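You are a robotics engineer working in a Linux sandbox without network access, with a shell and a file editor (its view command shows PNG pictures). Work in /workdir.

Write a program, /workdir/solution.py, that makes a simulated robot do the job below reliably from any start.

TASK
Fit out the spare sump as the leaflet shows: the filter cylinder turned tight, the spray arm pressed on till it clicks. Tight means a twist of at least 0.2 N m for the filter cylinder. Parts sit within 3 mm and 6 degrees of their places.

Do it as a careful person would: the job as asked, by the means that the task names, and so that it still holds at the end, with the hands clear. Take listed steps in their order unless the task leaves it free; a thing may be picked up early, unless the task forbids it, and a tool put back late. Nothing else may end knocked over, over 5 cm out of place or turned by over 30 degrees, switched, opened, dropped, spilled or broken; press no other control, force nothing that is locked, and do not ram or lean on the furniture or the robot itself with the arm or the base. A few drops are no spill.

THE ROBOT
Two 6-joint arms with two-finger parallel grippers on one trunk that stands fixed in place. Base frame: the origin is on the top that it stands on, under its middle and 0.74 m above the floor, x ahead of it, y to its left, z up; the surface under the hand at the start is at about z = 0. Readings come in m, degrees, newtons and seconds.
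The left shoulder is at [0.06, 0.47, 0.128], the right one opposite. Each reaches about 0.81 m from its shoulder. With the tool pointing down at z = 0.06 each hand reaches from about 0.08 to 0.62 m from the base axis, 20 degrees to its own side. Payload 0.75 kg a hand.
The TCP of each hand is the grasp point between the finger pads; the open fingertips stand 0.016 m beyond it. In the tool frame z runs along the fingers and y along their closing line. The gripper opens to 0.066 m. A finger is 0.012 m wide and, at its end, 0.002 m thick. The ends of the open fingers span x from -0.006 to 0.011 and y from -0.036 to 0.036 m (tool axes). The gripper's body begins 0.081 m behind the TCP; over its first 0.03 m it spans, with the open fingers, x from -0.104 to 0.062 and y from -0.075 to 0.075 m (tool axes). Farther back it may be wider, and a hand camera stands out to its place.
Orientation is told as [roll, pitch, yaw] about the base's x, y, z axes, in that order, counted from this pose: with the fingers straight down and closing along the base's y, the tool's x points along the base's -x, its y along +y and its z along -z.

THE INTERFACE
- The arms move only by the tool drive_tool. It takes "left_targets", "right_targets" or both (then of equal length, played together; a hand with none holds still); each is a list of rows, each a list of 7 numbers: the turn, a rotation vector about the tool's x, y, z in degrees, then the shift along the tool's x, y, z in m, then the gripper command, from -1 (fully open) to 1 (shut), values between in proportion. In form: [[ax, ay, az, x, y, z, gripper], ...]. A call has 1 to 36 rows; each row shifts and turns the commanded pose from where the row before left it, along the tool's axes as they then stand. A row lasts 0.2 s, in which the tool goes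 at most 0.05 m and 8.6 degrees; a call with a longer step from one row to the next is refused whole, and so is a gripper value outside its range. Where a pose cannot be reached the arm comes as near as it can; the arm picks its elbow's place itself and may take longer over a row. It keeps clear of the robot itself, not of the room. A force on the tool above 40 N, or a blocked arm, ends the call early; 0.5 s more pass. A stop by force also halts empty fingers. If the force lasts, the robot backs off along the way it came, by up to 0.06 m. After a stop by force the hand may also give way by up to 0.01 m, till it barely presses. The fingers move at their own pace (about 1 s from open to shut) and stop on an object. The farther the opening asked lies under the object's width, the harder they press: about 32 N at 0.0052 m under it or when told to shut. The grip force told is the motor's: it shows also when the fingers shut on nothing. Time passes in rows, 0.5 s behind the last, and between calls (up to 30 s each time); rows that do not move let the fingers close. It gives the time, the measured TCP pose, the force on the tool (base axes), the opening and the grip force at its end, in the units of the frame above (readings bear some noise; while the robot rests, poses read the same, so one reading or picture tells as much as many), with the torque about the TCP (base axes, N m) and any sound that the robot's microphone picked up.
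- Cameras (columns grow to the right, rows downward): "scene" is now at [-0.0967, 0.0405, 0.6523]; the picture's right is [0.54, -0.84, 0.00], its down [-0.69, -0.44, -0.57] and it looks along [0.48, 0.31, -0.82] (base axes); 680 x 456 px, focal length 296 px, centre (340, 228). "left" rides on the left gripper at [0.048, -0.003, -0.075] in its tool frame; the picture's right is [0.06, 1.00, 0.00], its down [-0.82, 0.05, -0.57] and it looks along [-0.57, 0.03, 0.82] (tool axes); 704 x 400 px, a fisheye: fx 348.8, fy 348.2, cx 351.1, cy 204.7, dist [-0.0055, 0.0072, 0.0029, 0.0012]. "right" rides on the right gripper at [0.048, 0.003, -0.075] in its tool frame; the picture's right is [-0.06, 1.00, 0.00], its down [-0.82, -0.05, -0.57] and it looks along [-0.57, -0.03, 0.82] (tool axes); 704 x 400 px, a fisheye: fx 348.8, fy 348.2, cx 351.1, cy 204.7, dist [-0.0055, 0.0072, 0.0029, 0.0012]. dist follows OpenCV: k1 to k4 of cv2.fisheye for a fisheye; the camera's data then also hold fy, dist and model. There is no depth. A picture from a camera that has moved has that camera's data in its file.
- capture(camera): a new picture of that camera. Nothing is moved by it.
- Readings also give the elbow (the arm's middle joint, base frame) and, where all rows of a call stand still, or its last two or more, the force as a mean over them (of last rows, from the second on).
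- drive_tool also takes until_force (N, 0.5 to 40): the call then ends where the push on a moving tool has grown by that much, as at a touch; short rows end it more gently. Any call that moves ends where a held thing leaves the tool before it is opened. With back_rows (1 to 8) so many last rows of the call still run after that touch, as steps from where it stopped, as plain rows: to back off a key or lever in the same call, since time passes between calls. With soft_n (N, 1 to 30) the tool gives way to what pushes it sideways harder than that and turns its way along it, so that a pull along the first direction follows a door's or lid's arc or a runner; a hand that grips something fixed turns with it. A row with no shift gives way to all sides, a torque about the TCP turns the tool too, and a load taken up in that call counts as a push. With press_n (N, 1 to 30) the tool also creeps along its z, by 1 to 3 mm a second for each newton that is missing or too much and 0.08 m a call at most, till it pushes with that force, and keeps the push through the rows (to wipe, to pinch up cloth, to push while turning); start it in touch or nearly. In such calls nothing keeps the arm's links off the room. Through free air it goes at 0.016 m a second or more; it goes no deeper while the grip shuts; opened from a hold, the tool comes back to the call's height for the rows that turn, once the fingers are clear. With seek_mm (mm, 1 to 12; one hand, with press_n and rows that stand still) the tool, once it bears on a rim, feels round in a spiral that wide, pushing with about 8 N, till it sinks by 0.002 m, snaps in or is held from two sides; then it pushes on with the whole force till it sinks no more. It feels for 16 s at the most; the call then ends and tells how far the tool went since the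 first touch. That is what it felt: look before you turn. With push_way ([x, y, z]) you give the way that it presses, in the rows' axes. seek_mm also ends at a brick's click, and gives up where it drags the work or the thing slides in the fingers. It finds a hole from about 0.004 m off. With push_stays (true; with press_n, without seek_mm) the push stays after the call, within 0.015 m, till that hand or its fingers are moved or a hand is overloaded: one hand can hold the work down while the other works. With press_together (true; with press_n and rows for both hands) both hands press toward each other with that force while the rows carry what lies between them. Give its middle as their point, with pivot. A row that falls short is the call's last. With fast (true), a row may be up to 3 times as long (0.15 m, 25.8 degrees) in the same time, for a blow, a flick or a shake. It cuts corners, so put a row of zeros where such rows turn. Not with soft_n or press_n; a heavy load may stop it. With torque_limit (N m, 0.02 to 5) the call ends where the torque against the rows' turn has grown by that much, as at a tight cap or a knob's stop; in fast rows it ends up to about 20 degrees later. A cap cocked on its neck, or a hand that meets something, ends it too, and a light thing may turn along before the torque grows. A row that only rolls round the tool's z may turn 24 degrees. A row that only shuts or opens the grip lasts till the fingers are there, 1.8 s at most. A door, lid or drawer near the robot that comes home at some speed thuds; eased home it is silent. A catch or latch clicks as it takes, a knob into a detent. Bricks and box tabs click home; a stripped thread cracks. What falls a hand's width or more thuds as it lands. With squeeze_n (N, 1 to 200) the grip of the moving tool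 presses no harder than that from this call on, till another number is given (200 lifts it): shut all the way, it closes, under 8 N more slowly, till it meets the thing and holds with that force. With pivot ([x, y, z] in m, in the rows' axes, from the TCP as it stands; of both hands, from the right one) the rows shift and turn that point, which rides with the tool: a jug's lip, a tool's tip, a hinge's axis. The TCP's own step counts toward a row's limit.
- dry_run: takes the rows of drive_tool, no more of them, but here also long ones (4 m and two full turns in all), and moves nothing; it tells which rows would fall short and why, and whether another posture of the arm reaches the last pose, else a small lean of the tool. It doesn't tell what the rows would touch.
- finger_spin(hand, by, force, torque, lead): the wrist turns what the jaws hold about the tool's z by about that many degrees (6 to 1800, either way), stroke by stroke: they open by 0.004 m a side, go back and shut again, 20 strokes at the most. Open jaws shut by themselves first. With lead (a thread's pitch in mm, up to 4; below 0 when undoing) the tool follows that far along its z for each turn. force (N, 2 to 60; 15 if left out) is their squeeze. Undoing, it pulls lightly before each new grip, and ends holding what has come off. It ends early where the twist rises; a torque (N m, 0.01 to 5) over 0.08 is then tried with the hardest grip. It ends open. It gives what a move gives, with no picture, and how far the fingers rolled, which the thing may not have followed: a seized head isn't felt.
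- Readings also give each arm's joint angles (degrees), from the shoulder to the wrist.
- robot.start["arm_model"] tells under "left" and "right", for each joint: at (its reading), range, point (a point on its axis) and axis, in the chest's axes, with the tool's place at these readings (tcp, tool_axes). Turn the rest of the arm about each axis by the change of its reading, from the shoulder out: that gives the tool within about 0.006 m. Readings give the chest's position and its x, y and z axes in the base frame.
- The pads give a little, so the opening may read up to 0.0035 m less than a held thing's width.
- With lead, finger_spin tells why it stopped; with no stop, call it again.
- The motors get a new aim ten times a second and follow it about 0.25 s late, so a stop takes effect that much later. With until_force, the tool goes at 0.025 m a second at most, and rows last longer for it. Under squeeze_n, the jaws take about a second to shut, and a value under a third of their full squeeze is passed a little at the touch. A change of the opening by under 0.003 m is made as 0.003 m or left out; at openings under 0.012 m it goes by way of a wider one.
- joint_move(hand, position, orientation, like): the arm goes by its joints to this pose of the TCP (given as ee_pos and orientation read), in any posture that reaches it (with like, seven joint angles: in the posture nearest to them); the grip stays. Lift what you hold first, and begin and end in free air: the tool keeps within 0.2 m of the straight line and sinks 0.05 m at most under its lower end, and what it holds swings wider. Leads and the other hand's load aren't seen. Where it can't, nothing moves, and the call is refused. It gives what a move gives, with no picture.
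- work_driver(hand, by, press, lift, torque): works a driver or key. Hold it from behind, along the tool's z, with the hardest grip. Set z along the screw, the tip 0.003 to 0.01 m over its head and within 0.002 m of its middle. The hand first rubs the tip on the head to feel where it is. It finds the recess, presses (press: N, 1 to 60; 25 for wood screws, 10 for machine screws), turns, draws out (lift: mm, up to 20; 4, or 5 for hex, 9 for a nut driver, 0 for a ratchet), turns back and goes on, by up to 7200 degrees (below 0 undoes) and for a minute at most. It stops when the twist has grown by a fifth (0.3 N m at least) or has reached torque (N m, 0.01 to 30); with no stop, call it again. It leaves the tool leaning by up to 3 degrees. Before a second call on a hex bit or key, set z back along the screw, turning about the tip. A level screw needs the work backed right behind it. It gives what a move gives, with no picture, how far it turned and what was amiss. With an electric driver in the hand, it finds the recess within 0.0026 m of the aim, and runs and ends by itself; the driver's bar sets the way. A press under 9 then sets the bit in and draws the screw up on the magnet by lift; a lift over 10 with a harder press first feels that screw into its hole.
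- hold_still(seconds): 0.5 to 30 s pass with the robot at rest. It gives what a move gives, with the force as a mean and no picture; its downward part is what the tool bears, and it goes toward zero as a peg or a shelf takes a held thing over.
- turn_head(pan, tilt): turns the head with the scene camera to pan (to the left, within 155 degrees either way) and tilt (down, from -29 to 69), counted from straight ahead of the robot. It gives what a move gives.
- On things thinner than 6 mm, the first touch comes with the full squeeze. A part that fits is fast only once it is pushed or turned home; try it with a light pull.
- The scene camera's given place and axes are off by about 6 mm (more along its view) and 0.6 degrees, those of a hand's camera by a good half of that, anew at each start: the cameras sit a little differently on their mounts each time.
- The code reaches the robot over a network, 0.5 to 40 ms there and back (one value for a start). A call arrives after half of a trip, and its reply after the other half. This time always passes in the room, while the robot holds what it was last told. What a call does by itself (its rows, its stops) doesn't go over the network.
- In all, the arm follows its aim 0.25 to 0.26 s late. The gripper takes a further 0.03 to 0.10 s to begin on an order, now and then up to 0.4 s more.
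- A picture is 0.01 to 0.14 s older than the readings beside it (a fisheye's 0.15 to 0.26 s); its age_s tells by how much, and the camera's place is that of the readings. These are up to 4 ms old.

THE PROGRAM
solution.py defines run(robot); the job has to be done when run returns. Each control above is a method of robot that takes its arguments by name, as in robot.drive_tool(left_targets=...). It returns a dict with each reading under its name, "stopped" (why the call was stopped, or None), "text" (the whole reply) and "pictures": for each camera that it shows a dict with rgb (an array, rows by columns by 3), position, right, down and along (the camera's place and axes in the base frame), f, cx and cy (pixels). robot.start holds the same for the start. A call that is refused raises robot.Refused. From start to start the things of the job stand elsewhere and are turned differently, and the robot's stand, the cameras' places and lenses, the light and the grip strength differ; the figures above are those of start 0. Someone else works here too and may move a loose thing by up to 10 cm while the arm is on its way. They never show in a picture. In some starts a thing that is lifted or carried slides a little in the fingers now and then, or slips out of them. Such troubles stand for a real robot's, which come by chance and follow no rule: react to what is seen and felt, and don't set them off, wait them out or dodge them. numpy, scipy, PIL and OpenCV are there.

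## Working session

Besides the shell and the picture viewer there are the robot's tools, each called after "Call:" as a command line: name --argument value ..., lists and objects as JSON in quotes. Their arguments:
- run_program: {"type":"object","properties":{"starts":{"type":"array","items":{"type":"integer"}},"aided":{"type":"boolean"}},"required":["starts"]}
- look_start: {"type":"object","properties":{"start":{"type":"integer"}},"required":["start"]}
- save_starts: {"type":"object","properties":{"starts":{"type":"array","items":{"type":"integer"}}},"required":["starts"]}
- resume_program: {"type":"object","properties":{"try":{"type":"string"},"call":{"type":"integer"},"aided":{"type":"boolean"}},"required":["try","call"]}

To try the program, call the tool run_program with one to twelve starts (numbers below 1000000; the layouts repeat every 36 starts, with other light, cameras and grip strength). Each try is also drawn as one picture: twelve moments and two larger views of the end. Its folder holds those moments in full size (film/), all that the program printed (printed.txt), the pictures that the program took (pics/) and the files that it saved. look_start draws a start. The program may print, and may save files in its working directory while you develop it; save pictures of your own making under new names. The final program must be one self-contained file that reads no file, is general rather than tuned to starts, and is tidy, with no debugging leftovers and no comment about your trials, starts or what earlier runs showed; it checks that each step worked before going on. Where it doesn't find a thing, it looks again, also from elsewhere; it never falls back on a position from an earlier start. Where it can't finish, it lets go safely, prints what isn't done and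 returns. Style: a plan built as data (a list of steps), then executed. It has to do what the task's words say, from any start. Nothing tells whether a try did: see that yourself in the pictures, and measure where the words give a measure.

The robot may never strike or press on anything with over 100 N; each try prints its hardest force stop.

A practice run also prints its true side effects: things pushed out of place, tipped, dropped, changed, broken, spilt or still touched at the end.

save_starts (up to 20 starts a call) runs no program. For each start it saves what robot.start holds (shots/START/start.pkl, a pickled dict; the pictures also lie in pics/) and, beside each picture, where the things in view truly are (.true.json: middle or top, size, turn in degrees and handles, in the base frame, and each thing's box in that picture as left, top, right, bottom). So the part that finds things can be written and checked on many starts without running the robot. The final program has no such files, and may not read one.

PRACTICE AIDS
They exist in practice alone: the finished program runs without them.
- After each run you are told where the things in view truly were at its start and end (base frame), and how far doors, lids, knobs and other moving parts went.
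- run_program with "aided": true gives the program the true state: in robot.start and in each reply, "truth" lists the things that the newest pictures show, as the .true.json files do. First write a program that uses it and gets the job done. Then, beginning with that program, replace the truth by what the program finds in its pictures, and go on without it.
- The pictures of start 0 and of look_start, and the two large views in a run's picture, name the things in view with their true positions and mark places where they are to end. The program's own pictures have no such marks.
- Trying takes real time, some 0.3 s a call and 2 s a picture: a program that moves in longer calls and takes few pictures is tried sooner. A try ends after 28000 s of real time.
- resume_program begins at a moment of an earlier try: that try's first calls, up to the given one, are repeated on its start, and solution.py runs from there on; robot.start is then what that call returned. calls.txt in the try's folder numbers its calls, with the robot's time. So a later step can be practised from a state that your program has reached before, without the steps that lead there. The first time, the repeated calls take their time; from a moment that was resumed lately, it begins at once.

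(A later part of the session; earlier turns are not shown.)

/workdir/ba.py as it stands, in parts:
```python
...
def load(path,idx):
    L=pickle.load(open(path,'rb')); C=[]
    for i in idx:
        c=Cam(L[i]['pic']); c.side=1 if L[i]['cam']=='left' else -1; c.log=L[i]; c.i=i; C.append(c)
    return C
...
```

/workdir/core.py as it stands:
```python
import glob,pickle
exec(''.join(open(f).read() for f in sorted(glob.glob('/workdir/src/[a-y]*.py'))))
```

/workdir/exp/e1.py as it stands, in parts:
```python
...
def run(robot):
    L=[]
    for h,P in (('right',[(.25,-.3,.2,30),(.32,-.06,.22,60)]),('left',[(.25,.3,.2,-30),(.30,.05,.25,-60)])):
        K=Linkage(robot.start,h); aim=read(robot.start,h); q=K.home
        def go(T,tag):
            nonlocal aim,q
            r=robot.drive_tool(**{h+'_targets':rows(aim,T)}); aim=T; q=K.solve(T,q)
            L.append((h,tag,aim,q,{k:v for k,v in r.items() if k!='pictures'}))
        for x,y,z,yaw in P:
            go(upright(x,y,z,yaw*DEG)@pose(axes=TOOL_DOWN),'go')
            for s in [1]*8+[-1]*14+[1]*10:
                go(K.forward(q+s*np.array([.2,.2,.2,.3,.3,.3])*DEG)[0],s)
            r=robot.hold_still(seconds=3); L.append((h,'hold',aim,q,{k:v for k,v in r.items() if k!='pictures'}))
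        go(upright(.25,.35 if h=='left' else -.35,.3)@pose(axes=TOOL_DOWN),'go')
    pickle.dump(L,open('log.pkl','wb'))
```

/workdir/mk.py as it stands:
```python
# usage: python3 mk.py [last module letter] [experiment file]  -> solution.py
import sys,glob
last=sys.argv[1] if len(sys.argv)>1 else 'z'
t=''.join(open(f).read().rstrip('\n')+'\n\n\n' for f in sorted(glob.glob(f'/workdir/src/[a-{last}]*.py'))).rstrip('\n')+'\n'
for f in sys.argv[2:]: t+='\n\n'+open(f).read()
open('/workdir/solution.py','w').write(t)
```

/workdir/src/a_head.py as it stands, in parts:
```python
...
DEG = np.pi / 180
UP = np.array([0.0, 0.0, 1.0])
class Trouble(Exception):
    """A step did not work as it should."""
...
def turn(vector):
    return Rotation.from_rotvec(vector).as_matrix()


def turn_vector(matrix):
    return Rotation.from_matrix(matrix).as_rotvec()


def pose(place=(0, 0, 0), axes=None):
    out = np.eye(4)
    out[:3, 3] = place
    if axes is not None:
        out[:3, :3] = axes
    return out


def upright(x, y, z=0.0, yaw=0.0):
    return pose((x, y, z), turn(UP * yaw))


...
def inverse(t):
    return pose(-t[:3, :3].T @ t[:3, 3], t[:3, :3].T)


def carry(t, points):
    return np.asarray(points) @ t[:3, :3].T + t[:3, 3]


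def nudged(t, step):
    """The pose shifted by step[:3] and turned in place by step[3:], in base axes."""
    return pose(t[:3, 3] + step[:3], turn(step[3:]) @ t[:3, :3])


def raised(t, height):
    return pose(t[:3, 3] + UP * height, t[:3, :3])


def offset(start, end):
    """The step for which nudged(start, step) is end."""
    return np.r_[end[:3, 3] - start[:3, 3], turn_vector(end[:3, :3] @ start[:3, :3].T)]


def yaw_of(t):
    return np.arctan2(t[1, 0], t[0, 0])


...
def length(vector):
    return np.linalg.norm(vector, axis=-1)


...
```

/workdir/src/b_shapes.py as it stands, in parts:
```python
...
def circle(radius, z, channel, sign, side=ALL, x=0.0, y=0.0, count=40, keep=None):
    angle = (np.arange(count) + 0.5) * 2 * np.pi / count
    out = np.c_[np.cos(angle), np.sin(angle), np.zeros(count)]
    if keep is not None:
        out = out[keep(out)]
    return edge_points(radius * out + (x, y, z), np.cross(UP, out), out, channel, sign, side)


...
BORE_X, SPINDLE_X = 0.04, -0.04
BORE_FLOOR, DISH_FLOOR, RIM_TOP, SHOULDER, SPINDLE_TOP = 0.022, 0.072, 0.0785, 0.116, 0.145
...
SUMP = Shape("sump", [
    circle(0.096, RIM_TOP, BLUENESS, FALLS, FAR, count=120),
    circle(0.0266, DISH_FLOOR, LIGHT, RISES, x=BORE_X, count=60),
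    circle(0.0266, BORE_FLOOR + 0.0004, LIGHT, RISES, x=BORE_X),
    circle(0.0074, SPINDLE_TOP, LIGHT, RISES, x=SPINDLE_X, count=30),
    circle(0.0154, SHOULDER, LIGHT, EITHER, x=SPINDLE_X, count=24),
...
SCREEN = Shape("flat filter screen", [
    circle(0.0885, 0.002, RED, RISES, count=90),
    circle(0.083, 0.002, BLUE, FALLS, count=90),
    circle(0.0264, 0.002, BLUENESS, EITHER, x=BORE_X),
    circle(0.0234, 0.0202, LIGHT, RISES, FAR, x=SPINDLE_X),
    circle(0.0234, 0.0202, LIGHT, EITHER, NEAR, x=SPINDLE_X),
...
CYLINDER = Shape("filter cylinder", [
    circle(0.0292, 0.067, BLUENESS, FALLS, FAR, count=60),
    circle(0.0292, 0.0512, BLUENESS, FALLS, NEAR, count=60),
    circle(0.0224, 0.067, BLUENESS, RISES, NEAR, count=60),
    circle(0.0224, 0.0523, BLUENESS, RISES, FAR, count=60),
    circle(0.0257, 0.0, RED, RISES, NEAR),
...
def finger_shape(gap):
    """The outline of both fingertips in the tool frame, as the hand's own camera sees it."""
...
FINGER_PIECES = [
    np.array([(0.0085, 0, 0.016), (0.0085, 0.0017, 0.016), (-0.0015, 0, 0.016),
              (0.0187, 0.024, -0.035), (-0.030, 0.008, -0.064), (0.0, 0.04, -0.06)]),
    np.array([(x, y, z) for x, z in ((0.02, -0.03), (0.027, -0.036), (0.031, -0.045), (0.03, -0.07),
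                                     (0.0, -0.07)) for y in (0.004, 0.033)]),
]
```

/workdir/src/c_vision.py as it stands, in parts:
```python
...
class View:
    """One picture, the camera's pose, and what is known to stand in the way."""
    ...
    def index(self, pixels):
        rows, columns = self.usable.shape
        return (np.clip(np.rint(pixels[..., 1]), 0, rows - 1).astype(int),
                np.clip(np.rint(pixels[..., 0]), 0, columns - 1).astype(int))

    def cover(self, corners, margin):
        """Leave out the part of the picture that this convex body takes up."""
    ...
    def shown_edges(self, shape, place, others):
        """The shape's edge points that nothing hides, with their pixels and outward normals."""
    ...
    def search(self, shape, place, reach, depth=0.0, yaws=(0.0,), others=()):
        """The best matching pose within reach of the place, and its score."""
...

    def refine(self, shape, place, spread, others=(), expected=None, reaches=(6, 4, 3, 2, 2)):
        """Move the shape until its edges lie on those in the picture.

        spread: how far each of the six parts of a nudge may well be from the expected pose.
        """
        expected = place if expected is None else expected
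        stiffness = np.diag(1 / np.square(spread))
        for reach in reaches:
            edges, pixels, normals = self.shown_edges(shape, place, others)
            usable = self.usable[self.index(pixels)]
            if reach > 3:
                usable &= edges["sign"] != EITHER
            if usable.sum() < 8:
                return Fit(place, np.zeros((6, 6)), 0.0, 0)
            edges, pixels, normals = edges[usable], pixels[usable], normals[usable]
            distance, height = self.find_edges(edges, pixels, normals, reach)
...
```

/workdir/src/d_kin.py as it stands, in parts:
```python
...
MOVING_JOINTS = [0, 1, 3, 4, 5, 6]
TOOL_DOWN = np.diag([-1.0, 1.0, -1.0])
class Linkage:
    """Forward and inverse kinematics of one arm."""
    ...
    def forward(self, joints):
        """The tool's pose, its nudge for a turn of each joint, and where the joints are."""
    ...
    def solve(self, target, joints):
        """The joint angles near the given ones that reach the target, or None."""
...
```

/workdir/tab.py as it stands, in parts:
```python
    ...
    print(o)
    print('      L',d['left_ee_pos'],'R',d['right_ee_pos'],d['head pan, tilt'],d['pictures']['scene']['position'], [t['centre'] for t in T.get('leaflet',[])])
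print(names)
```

View /workdir/v/a.png

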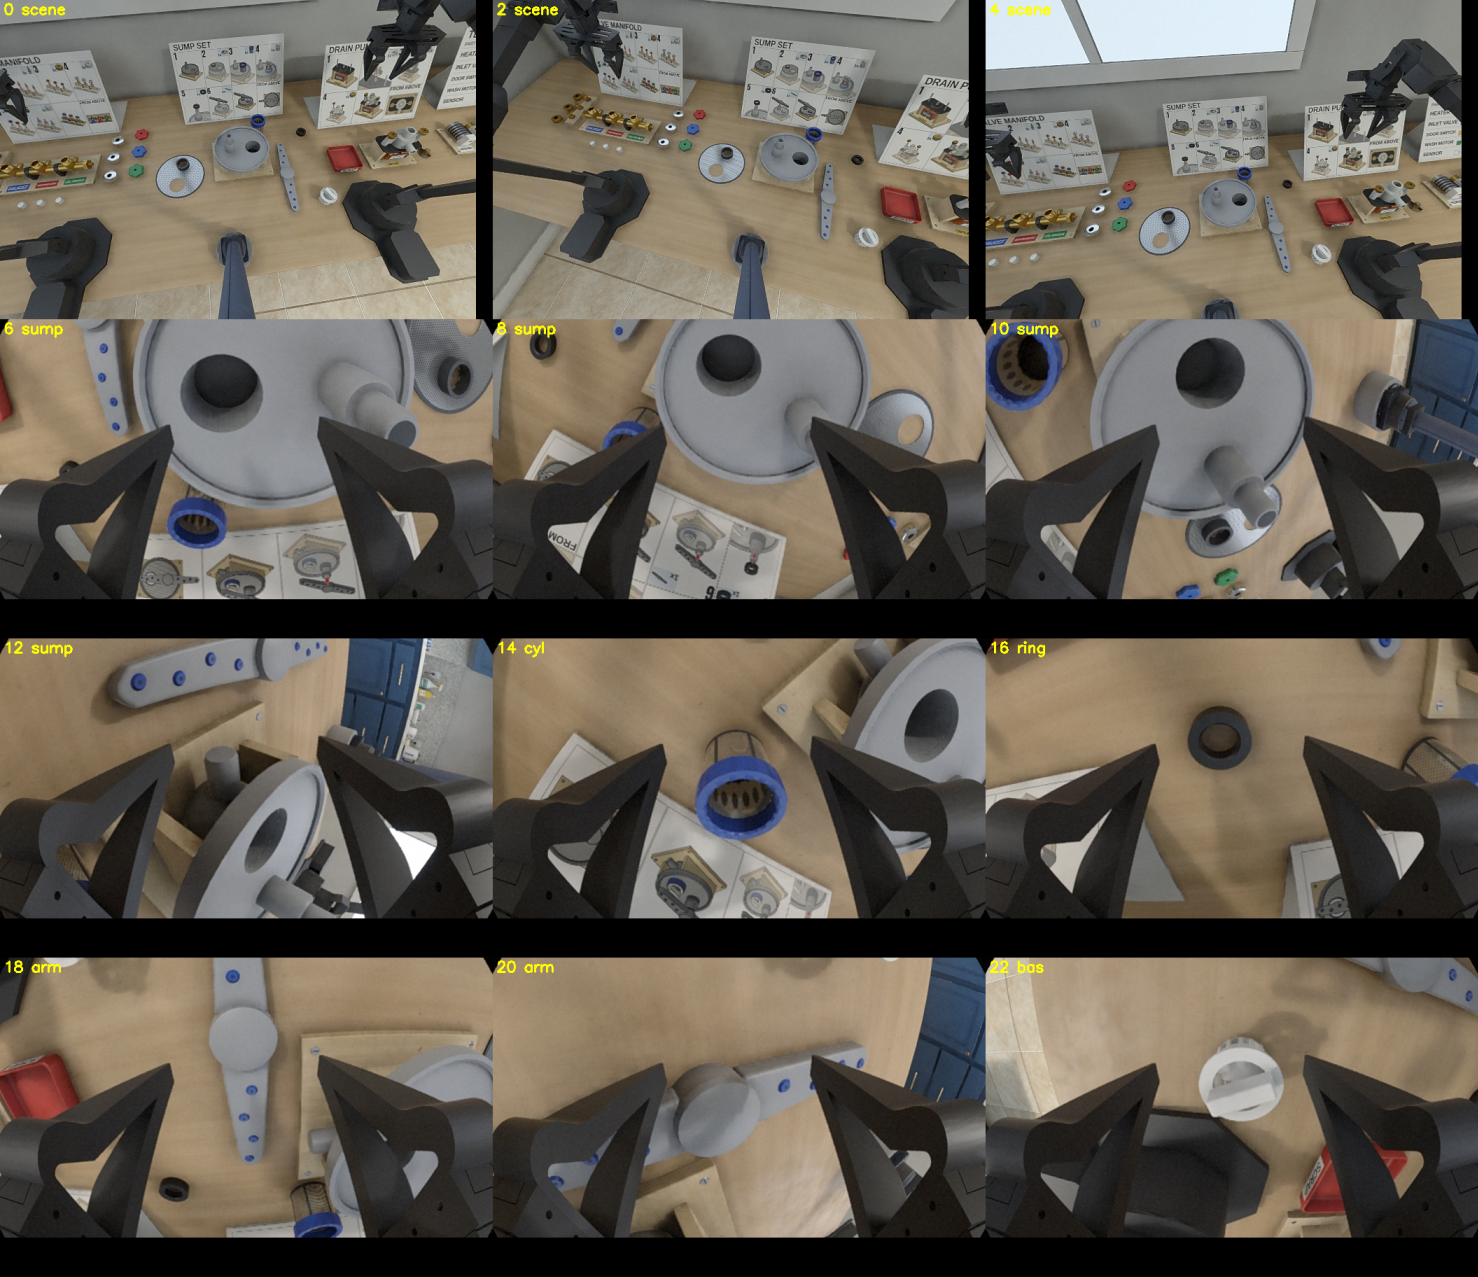

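```bash
cd /workdir && cat > t6.py <<'EOF'
from core import *
def read(r,h): return pose(r[h+'_ee_pos'],Rotation.from_euler('xyz',r[h+'_orientation'],degrees=True).as_matrix()@TOOL_DOWN)
np.set_printoptions(linewidth=250,suppress=True)
for s in (1,22):
    L=pickle.load(open(f'runs/008_start{s}/log.pkl','rb')); st=pickle.load(open(f'shots/{s}/start.pkl','rb'))
    segs=[]
    for l in L:
        if l[1]=='go': segs.append([])
        segs[-1].append(l)
    segs=[g for g in segs if len(g)>2]
    for i,g in enumerate(segs):
        h=g[0][0]; K=Linkage(st,h)
        qc=np.array([l[3] for l in g]); qr=np.radians([np.array(l[4][h+'_joint angles'])[MOVING_JOINTS] for l in g]); qi=np.array([K.solve(read(l[4],h),l[3]) for l in g])
        e=np.degrees(qc-qr)
        print(s,h,'ik-read',np.degrees(qi-qr).mean(0).round(2),np.degrees(qi-qr).std(0).round(2))
        up=e[[7,8,31,32]].mean(0); dn=e[19:23].mean(0); print('   f',((up-dn)/2).round(2),'g',((up+dn)/2).round(2),'hold',(e[-1]-e[-2]).round(1))
        if s==1 and i==1:
            for j in range(6): print('    ',' '.join('%d'%round(v*10) for v in e[:,j]))
EOF
python3 t6.py
```

```text
1 right ik-read [ 0.02 -0.    0.02  0.01 -0.03  0.02] [0.05 0.04 0.03 0.04 0.04 0.06]
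   f [0.26 0.34 0.43 0.11 0.15 0.32] g [-0.24 -0.11 -0.18  0.6   0.05 -0.31] hold [ 0.  -0.1  0.  -0.3 -0.1  0. ]
1 right ik-read [ 0.02  0.02 -0.01 -0.01 -0.01  0.03] [0.03 0.05 0.07 0.04 0.06 0.05]
   f [0.34 0.74 0.16 0.13 0.17 0.35] g [-0.15 -1.03  0.34  0.75 -0.26 -0.06] hold [ 0.  -0.1 -0.1  0.1  0.  -0.1]
     1 1 1 3 1 1 1 2 0 -2 -4 -6 -5 -6 -5 -4 -6 -6 -6 -6 -5 -5 -5 -3 -1 1 1 1 2 1 3 2 2 2
     -4 -5 -4 -3 -5 -4 -4 -3 -2 -6 -8 -10 -12 -14 -16 -18 -18 -19 -19 -20 -16 -18 -18 -16 -13 -11 -9 -7 -5 -4 -2 -4 -4 -5
     -2 5 4 4 6 3 4 5 5 3 1 2 1 0 1 2 0 0 1 3 2 3 1 3 5 3 3 4 5 4 5 5 7 6
     5 8 9 6 9 10 10 8 11 6 6 6 5 8 6 5 6 7 8 8 6 6 5 8 7 7 8 9 7 8 8 9 7 8
     -2 1 1 -1 -3 0 -2 0 0 -4 -2 -5 -4 -5 -5 -5 -3 -4 -6 -6 -1 -5 -4 -4 -4 1 3 -2 0 -1 2 0 -2 -2
     -4 -1 1 2 1 2 3 3 2 -1 -4 -7 -7 -3 -3 -3 -5 -6 -4 -4 -4 -4 -4 -1 2 5 2 2 4 2 4 4 3 2
1 left ik-read [ 0.   -0.05  0.03 -0.   -0.    0.01] [0.04 0.04 0.04 0.04 0.04 0.06]
   f [0.32 0.44 0.39 0.05 0.17 0.36] g [-0.22 -0.19 -0.22  0.65 -0.04 -0.25] hold [-0.1  0.  -0.1  0.  -0.1 -0.1]
1 left ik-read [ 0.01 -0.03  0.03  0.01  0.    0.01] [0.04 0.06 0.08 0.05 0.07 0.04]
   f [0.26 0.66 0.05 0.11 0.14 0.21] g [-0.31 -1.13  0.02  0.86 -0.24 -0.07] hold [ 0.  -0.1  0.2  0.  -0.2  0. ]
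22 right ik-read [ 0.06 -0.07  0.04  0.    0.03  0.08] [0.04 0.04 0.04 0.04 0.04 0.06]
   f [0.3  0.34 0.49 0.19 0.14 0.26] g [-0.08 -0.02 -0.26  0.15  0.01  0.01] hold [ 0.   0.  -0.1  0.   0.   0. ]
22 right ik-read [ 0.03 -0.03  0.02  0.01  0.    0.05] [0.04 0.06 0.08 0.05 0.07 0.04]
   f [0.34 0.71 0.03 0.16 0.2  0.11] g [-0.14 -1.1   0.42  0.41 -0.46 -0.02] hold [-0.1  0.  -0.1  0.   0.  -0.1]
22 left ik-read [ 0.02  0.   -0.01 -0.    0.03 -0.02] [0.04 0.04 0.03 0.04 0.04 0.05]
   f [0.36 0.39 0.39 0.09 0.15 0.31] g [-0.19 -0.04 -0.26  0.57 -0.04 -0.24] hold [-0.1  0.  -0.1  0.   0.   0. ]
22 left ik-read [ 0.01 -0.03  0.01  0.01  0.03 -0.02] [0.03 0.05 0.09 0.05 0.07 0.03]
   f [ 0.36  0.76 -0.01  0.05  0.22  0.24] g [-0.31 -1.   -0.06  0.73 -0.26 -0.11] hold [ 0.  -0.1  0.   0.  -0.1  0. ]
```

```bash
cd /workdir && python3 - <<'EOF'
import re
p='src/c_vision.py'; t=open(p).read()
t=t.replace('''    def refine(self, shape, place, spread, others=(), expected=None, reaches=(6, 4, 3, 2, 2)):
        """Move the shape until its edges lie on those in the picture.

        spread: how far each of the six parts of a nudge may well be from the expected pose.
        """
        expected = place if expected is None else expected
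        stiffness = np.diag(1 / np.square(spread))
''','''    def refine(self, shape, place, doubt, others=(), expected=None, reaches=(8, 6, 4, 3, 2, 2)):
        """Move the shape until its edges lie on those in the picture.

        doubt: the covariance of the nudge from the expected pose to the true one.
        """
        expected = place if expected is None else expected
        stiffness = np.linalg.inv(doubt)
''')
open(p,'w').write(t)
p='src/a_head.py'; t=open(p).read()
t=t.replace('''def yaw_of(t):''','''def shifted_nudge(lever):
    """The matrix that turns a nudge of a body into that of a point riding on it at this lever."""
    out = np.eye(6)
    out[:3, 3:] = np.cross(np.eye(3), lever).T
    return out


def spread(*deviations):
    return np.diag(np.square(deviations))


def yaw_of(t):''')
open(p,'w').write(t)
EOF
cat > src/e_arm.py <<'EOF'
# ---------------------------------------------------------------- moving an arm

WIDEST = 0.066
SHUT = 0.0
STICTION = np.array([0.28, 0.38, 0.25, 0.08, 0.12, 0.24]) * DEG   # how far a joint trails its aim
SLACK_DOUBT = np.array([1.2, 1.2, 1.2, 2.5, 2.0, 2.0]) * DEG
MODEL_DOUBT = spread(*[0.0008] * 3, *[0.3 * DEG] * 3)
ON_TABLE = np.eye(6)[:, [0, 1, 5]]


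class Arm:
    """One arm with its gripper and camera. Poses are true ones, as well as they are known.

    The joints stand off their readings by a slack. It is estimated, together with the sump's
    place as this arm sees it, by a Kalman filter that every fitted picture feeds.
    """

    def __init__(self, robot, side):
        self.robot, self.side = robot, side
        self.linkage = Linkage(robot.start, side)
        self.slack = np.zeros(6)
        self.sump = None
        self.doubt = spread(*SLACK_DOUBT, 0.015, 0.015, 3 * DEG)
        self.heading = np.zeros(6)
        self.opening = WIDEST
        self.mount = None
        self.told_mounts = []
        self.take_reading(robot.start)

    def take_reading(self, reply):
        told = {key[len(self.side) + 1:]: value for key, value in reply.items()
                if key.startswith(self.side)}
        axes = Rotation.from_euler("xyz", told["orientation"], degrees=True).as_matrix()
        self.told_tool = pose(told["ee_pos"], axes @ TOOL_DOWN)
        joints = np.radians(told["joint angles"])[MOVING_JOINTS]
        finer = self.linkage.solve(self.told_tool, joints)
        self.told_joints = joints if finer is None else finer
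        self.gap = told["finger_gap"]
        self.force, self.torque = np.array(told["ft_force"]), np.array(told["torque"])
        self.reply = reply

    @property
    def joints(self):
        return self.told_joints + self.slack

    @property
    def tool(self):
        return self.linkage.forward(self.joints)[0]

    def drive(self, steps, **options):
        """Play these steps, each a pose relative to the one before."""
        grip = float(np.clip(1 - 2 * self.opening / WIDEST, -1, 1))
        rows = [[*np.degrees(turn_vector(step[:3, :3])).tolist(), *step[:3, 3].tolist(), grip]
                for step in steps]
        for first in range(0, len(rows), 36):
            targets = {self.side + "_targets": rows[first:first + 36]}
            self.take_reading(self.robot.drive_tool(**targets, **options))
            if self.reply["stopped"]:
                self.heading = np.zeros(6)
                break

    def steps_through(self, targets, stride):
        """Steps along straight lines, with each joint's aim leading it by its stiction."""
        place, joints = self.tool, self.joints
        aims = [self.linkage.forward(joints + self.heading * STICTION)[0]]
        heading = self.heading
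        for target in targets:
            way = offset(place, target)
            count = max(length(way[:3]) / stride, length(way[3:]) / min(6 * DEG, 5 * stride))
            for share in np.linspace(0, 1, int(count) + 2)[1:]:
                ahead = self.linkage.solve(nudged(place, share * way), joints)
                if ahead is None:
                    raise Trouble(f"the {self.side} arm can't reach that far")
                heading = np.where(abs(ahead - joints) > 0.06 * DEG, np.sign(ahead - joints), heading)
                joints = ahead
                aims.append(self.linkage.forward(joints + heading * STICTION)[0])
            place = target
        self.heading = heading
        return [inverse(before) @ after for before, after in zip(aims, aims[1:])]

    def move(self, *targets, stride=0.03, **options):
        self.drive(self.steps_through(targets, stride), **options)

    def settle(self, target, within=0.0008):
        """Correct the hand's pose until the readings say that it has arrived."""
        for _ in range(6):
            miss = offset(self.tool, target)
            if length(miss[:3]) < within and length(miss[3:]) < within * 10:
                break
            self.move(target, stride=0.015)

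    def set_opening(self, opening, **options):
        self.opening = opening
        self.drive([np.eye(4)] * 3, **options)

    def picture(self):
        """A view from the hand's camera, taken at rest."""
        self.take_reading(self.robot.hold_still(seconds=0.5))
        view = View(self.robot.capture(camera=self.side)["pictures"][self.side])
        self.told_mounts.append(offset(np.eye(4), inverse(self.told_tool) @ view.camera))
        if self.mount is None:
            self.mount = self.find_mount(view)
        told_tool = view.camera @ inverse(nudged(np.eye(4), np.mean(self.told_mounts, 0)))
        finer = self.linkage.solve(told_tool, self.told_joints)
        self.told_joints = self.told_joints if finer is None else finer
        view.camera = self.tool @ self.mount
        for piece in FINGER_PIECES:
            for way in (1, -1):
                view.cover(carry(self.tool, (piece + (0, self.gap / 2, 0)) * (1, way, 1)), 4)
        return view

    def find_mount(self, view):
        """Where the camera truly sits on the hand, from how it sees the open fingers."""
        fingers = finger_shape(self.gap)
        place, _ = view.search(fingers, self.told_tool, 0.012, 0.018)
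        fit = view.refine(fingers, place, spread(*[0.005] * 3, *[0.35 * DEG] * 3),
                          expected=self.told_tool)
        if not fit.good:
            raise Trouble(f"the {self.side} camera doesn't show the fingers")
        return inverse(fit.pose) @ view.camera

    def sighting(self, place, fixed):
        """How the seen pose of a thing depends on the filter's state, and its covariance."""
        tool, slope, _ = self.linkage.forward(self.joints)
        lever = shifted_nudge(place[:3, 3] - tool[:3, 3])
        link = np.c_[-lever @ slope, ON_TABLE * fixed]
        doubt = link @ self.doubt @ link.T + lever @ MODEL_DOUBT @ lever.T
        if not fixed:
            doubt += ON_TABLE @ spread(0.02, 0.02, 0.3) @ ON_TABLE.T
        return link, doubt

    def learn(self, view, fit, expected, fixed):
        """Feed a fit to the filter; gives the fitted pose as the corrected arm sees it."""
        link, doubt = self.sighting(expected, fixed)
        gain = self.doubt @ link.T @ np.linalg.inv(doubt)
        left_over = np.linalg.inv(fit.information + np.linalg.inv(doubt))
        change = gain @ offset(expected, fit.pose)
        self.doubt = self.doubt - gain @ (doubt - left_over) @ gain.T
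        self.slack = self.slack + change[:6]
        if self.sump is not None:
            self.sump = nudged(self.sump, ON_TABLE @ change[6:])
        seen = inverse(view.camera) @ fit.pose
        view.camera = self.tool @ self.mount
        return view.camera @ seen
EOF
cat > exp/rec.py <<'EOF'
import pickle
np.set_printoptions(linewidth=200,suppress=True)
class Rec:
    def __init__(s,robot): s.r=robot; s.start=robot.start; s.Refused=robot.Refused; s.log=[]; s.f=open('log.txt','w'); s.n=0; s.truth={}; s.see(robot.start)
    def see(s,r):
        for t in r.get('truth') or []:
            if isinstance(t,dict) and 'name' in t: s.truth[t['name']]=t
    def __getattr__(s,name):
        def call(**k):
            r=getattr(s.r,name)(**k); s.n+=1; s.see(r); s.log.append((name,k,r)); 
            o={a:b for a,b in k.items() if not a.endswith('targets')}
            extra=[l for l in r['text'].split('\n') if not l.startswith(('left_','right_','chest','head pan','t:'))]
            if name not in('capture','hold_still') and (o or extra): s.say(f'#{s.n}',name,o,r['stopped'],extra)
            return r
        return call
    def say(s,*a): print(*a,file=s.f,flush=True)
    def dump(s): pickle.dump((s.start,s.log),open('log.pkl','wb'))
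U=np.array([1e3,1e3,1e3,57.3,57.3,57.3])
def fmt(t): return f"{(t[:3,3]*1e3).round(1)} z{(np.degrees(t[:2,2])).round(1)} yaw{np.degrees(yaw_of(t)):.1f}"
DRAW=[]
def draw(view,items,tag):
    im=np.clip((view.rgb[:,:,::-1]/255.)**.75*255,0,255).astype(np.uint8).copy()
    im[~view.usable]=(im[~view.usable]*.7+(40,0,0)).astype(np.uint8)
    for k,(sh,pl,ot) in enumerate(items):
        e,px,n=view.shown_edges(sh,pl,ot)
        for u,v in px[view.usable[view.index(px)]]: cv2.circle(im,(int(u*4),int(v*4)),4,[(0,255,0),(0,0,255),(255,0,255)][k%3],-1,cv2.LINE_AA,2)
    cv2.putText(im,f"{len(DRAW)} {tag}",(5,20),0,0.7,(0,255,255),2); cv2.imwrite(f'd{len(DRAW):03d}.jpg',im); DRAW.append(tag)
EOF
cat > exp/e2.py <<'EOF'
def hand(yaw,tilt=0): return pose(axes=turn(UP*yaw*DEG)@TOOL_DOWN@turn(np.array([0,-tilt*DEG,0])))
def grasp(x,z,yaw,tilt): return pose((x,0,z))@hand(yaw,tilt)@pose((-.003,0,-.008))
def look(A,R,shape,place,fixed=False,others=(),reach=.02,view=None,yaws=(0,),depth=.001):
    view=view or A.picture()
    start,sc=view.search(shape,place,reach,depth,yaws,others)
    exp=place if fixed else upright(*start[:2,3],place[2,3] if place[2,3]>.02 else 0,yaw_of(start))
    fit=view.refine(shape,start,A.sighting(exp,fixed)[1],others,exp)
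    draw(view,[(shape,fit.pose,others)],shape.name)
    p=A.learn(view,fit,exp,fixed) if fit.good else place
    R.say(f'   d{len(DRAW)-1} look',shape.name,round(sc,2),round(fit.support,2),fit.count,fmt(p),'slack',np.degrees(A.slack).round(1))
    return p
def held(A,R,shape,rel,view=None):
    view=view or A.picture(); exp=A.tool@rel
    start,sc=view.search(shape,exp,.006,.006)
    fit=view.refine(shape,start,spread(*[.003]*3,*[4*DEG]*3),(),exp); draw(view,[(shape,fit.pose,())],'held')
    R.say(f'   d{len(DRAW)-1} held',shape.name,round(sc,2),round(fit.support,2),fit.count,(offset(exp,fit.pose)*U).round(1),'gap',A.gap,'F',A.force)
    return (inverse(A.tool)@fit.pose if fit.good else rel),view
def st(A,R,tag,target=None):
    R.say(f'#{R.n}',tag,fmt(A.tool),'miss',None if target is None else (offset(target,A.tool)*U).round(1),'F',A.force,A.torque,'gap',A.gap)
def true(R,name):
    t=R.truth[name]; return upright(*t['centre'][:2],0,t['yaw']*DEG)
def pick(A,R,shape,name,x,z,yaw,tilt,opening=WIDEST):
    p=true(R,name); 
    if not shape.period: p=upright(*p[:2,3])
    g=grasp(x,z,yaw-np.degrees(yaw_of(p)),tilt)
    A.opening=opening
    back=lambda p,d: p@g@pose((0,0,-d))
    A.move(raised(A.tool,max(0,.2-A.tool[2,3])),raised(back(p,.1),.2-back(p,.1)[2,3]),back(p,.1))
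    p=look(A,R,shape,p,depth=.012)
    A.move(back(p,.05)); p=look(A,R,shape,p,reach=.008)
    A.move(back(p,.025)); A.settle(back(p,.025)); p=look(A,R,shape,p,reach=.005)
    A.settle(back(p,.025)); st(A,R,'above',back(p,.025))
    A.move(back(p,0),stride=.008); st(A,R,'down',back(p,0)); A.settle(back(p,0)); st(A,R,'settled',back(p,0))
    rel=inverse(A.tool)@p
    A.set_opening(SHUT); st(A,R,'shut',back(p,0))
    rel,_=held(A,R,shape,rel)
    A.move(raised(A.tool,.03),stride=.01); rel,_=held(A,R,shape,rel)
    return rel
def body(R):
    A=Arm(R,'right'); A.move(upright(.25,-.35,.25)@hand(0)); A.picture()
    A.sump=upright(.32,-.165,0,-np.pi/2)
    for p,y in (((.28,-.17,.22),0),((.31,-.14,.2),60),((.32,-.125,.19),0)):
        A.move(pose(p)@hand(y)); S=look(A,R,SUMP,A.sump,True,reach=.025,depth=.018)
    rel=pick(A,R,SCREEN,'flat filter screen',-.04,.013,44,10)
    def at(h): return raised(S,h)@inverse(rel)
    A.move(pose((.3,-.03,.18),A.tool[:3,:3])); 
    A.move(at(.16)); A.settle(at(.16)); rel,v=held(A,R,SCREEN,rel); A.settle(at(.152)); st(A,R,'over',at(.152))
    for h in (.13,.12,.11,.09,.08,.076,.072,.068):
        A.move(at(h),stride=.005); st(A,R,f'h{h}',at(h))
        if h in (.12,.09,.068): held(A,R,SCREEN,rel)
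    A.set_opening(.056); A.move(raised(A.tool,.07)); A.opening=WIDEST; A.move(pose((.29,-.18,.19))@hand(0)); 
    seated=raised(S,DISH_FLOOR); look(A,R,SCREEN,seated,others=[(SUMP,S)],reach=.006)
    rel=pick(A,R,CYLINDER,'filter cylinder',0,.059,0,0)
    A.move(raised(A.tool,.1))
    def at(h,yaw=0): return S@upright(BORE_X,0,h,(90+yaw)*DEG)@inverse(rel)
    A.move(at(.10)); rel,v=held(A,R,CYLINDER,rel)
    sc=look(A,R,SCREEN,raised(S,DISH_FLOOR),others=[(SUMP,S),(CYLINDER,A.tool@rel)],reach=.006,view=v)
    S=sc@pose((0,0,-DISH_FLOOR))
    A.move(at(.08),stride=.01); A.settle(at(.08)); st(A,R,'over',at(.08)); held(A,R,CYLINDER,rel)
    for h in (.072,.066,.06,.05,.04,.03,.025,.02,.015):
        A.move(at(h),stride=.005); st(A,R,f'h{h}',at(h))
    held(A,R,CYLINDER,rel)
def run(robot):
    R=Rec(robot)
    try: body(R)
    finally: R.dump()
EOF
python3 mk.py e exp/rec.py exp/e2.py; grep -n "truth" -r runs/*/printed.txt | head -3
```

```text
runs/004_start1/printed.txt:2:{'stopped': None, 'text': 'every row is in reach', 'every row is in reach': '', 'truth': [{'name': 'flat filter screen', 'centre': [0.282, 0.163, 0.011], 'size': [0.176, 0.176, 0.021], 'yaw': 165.0, 'tilt': 0, 'foot_top_z': [0.0, 0.021]}, {'name': 'bearing ring', 'centre': [0.41, -0.323, 0.006], 'size': [0.038, 0.038, 0.012], 'yaw': 38.0, 'tilt': 0, 'foot_top_z': [0.0, 0.012]}, {'name': 'strainer basket', 'centre': [0.122, -0.317, 0.028], 'size': [0.052, 0.052, 0.055], 'yaw': 25.0, 'tilt': 0, 'foot_top_z': [0.0, 0.055]}, {'name': 'short spray arm', 'centre': [0.228, -0.214, 0.013], 'size': [0.273, 0.05, 0.026], 'yaw': -3.0, 'tilt': 0, 'foot_top_z': [0.0, 0.026]}, {'name': 'filter cylinder', 'centre': [0.448, -0.149, 0.034], 'size': [0.059, 0.059, 0.067], 'yaw': -44.0, 'tilt': 0, 'foot_top_z': [0.0, 0.067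]}, {'name': 'thumb nut', 'centre': [0.26, -0.551, 0.124], 'size': [0.026, 0.026, 0.016], 'yaw': -90.0, 'tilt': 0, 'foot_top_z': [0.116, 0.131]}, {'name': 'pump housing', 'centre': [0.246, -0.605, 0.111], 'size': [0.126, 0.086, 0.062], 'yaw': -90.0, 'tilt': 0, 'foot_top_z': [0.08, 0.142]}, {'name': 'chrome cover', 'centre': [0.305, 0.407, 0.011], 'size': [0.049, 0.049, 0.022], 'yaw': 90.0, 'tilt': 0, 'foot_top_z': [0.0, 0.022]}, {'name': 'thumb nut', 'centre': [0.26, -0.659, 0.124], 'size': [0.026, 0.026, 0.016], 'yaw': -90.0, 'tilt': 0, 'foot_top_z': [0.116, 0.131]}, {'name': 'chrome cover', 'centre': [0.385, 0.41, 0.011], 'size': [0.049, 0.049, 0.022], 'yaw': 90.0, 'tilt': 0, 'foot_top_z': [0.0, 0.022]}, {'name': 'scrap tray', 'centre': [0.26, -0.437, 0.013], 'size': [0.1, 0.1, 0.025], 'yaw': -92.0, 'tilt': 0, 'foot_top_z': [0.0, 0.025]}, {'name': 'stem cap', 'centre': [0.24, 0.565, 0.008], 'size': [0.018, 0.018, 0.016], 'yaw': 90.0, 'tilt': 0, 'foot_top_z': [0.0, 0.016]}, {'name': 'green handwheel', 'centre': [0.32, 0.322, 0.008], 'size': [0.053, 0.053, 0.016], 'yaw': -56.0, 'tilt': 0, 'foot_top_z': [0.0, 0.016]}, {'name': 'chrome cover', 'centre': [0.465, 0.407, 0.011], 'size': [0.049, 0.049, 0.022], 'yaw': 90.0, 'tilt': 0, 'foot_top_z': [0.0, 0.022]}, {'name': 'blue handwheel', 'centre': [0.406, 0.322, 0.008], 'size': [0.053, 0.053, 0.016], 'yaw': -90.0, 'tilt': 0, 'foot_top_z': [0.0, 0.016]}, {'name': 'leaflet', 'centre': [0.514, -0.605, 0.133], 'size': [0.42, 0.193, 0.265], 'yaw': -90.0, 'tilt': 0, 'foot_top_z': [0.0, 0.265]}], 'pictures': {}}
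runs/004_start1/printed.txt:25:dict_keys(['stopped', 'text', 't', 'left_ee_pos', 'left_orientation', 'left_ft_force', 'left_torque', 'left_finger_gap', 'left_grip_force', 'left_joint angles', 'left_elbow', 'right_ee_pos', 'right_orientation', 'right_ft_force', 'right_torque', 'right_finger_gap', 'right_grip_force', 'right_joint angles', 'right_elbow', "right joints allow a turn about the tool's z of", 'chest position', 'chest axes', 'head pan, tilt', 'truth', 'pictures'])
runs/004_start1/printed.txt:54:dict_keys(['stopped', 'text', 'taken', 'truth', 'pictures'])
```

Call:
run_program --starts '[22]' --aided true

```text
start 22: the program ran to its end; ended at 130 s after 130 calls; force stops 6, the hardest at 46 N; side effects: sump cylinder is still touched; picture: runs/009_start22/film.png
truly, at the start (base frame, m): flat filter screen middle [0.351, 0.035, 0.011], turned 134.0 degrees; bearing ring middle [0.268, -0.414, 0.006], turned -124.0 degrees; strainer basket middle [0.415, -0.421, 0.028], turned -19.0 degrees; short spray arm middle [0.329, -0.336, 0.013], turned -5.0 degrees; filter cylinder middle [0.519, -0.431, 0.034], turned 144.0 degrees; stem cap middle [0.24, 0.465, 0.008], turned 90.0 degrees; chrome cover middle [0.305, 0.307, 0.011], turned 90.0 degrees; thumb nut middle [0.26, -0.651, 0.124], turned -90.0 degrees; chrome cover middle [0.385, 0.31, 0.011], turned 90.0 degrees; scrap tray middle [0.26, -0.537, 0.013], turned -92.0 degrees; chrome cover middle [0.465, 0.307, 0.011], turned 90.0 degrees; leaflet middle [0.618, 0.525, 0.133], turned -90.0 degrees; green handwheel middle [0.32, 0.222, 0.008], turned -56.0 degrees; pump housing middle [0.247, -0.705, 0.111], turned -90.0 degrees; blue handwheel middle [0.406, 0.222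, 0.008], turned -90.0 degrees; thumb nut middle [0.26, -0.759, 0.124], turned -90.0 degrees
truly, at the end (base frame, m): flat filter screen middle [0.286, 0.077, 0.011], turned 130.0 degrees; bearing ring middle [0.268, -0.414, 0.006], turned -124.0 degrees; strainer basket middle [0.415, -0.421, 0.028], turned -19.0 degrees; short spray arm middle [0.329, -0.336, 0.013], turned -5.0 degrees; filter cylinder middle [0.32, -0.205, 0.061], turned 144.0 degrees; leaflet middle [0.619, -0.165, 0.133], turned -90.0 degrees; stem cap middle [0.24, 0.465, 0.008], turned 90.0 degrees; scrap tray middle [0.26, -0.537, 0.013], turned -92.0 degrees; chrome cover middle [0.305, 0.307, 0.011], turned 90.0 degrees; chrome cover middle [0.385, 0.31, 0.011], turned 90.0 degrees; chrome cover middle [0.465, 0.307, 0.011], turned 90.0 degrees; leaflet middle [0.618, 0.525, 0.133], turned -90.0 degrees; green handwheel middle [0.32, 0.222, 0.008], turned -56.0 degrees; blue handwheel middle [0.406, 0.222, 0.008], turned -90.0 degrees; red handwheel middle [0.492, 0.222, 0.008], turned -73.0 degrees
```

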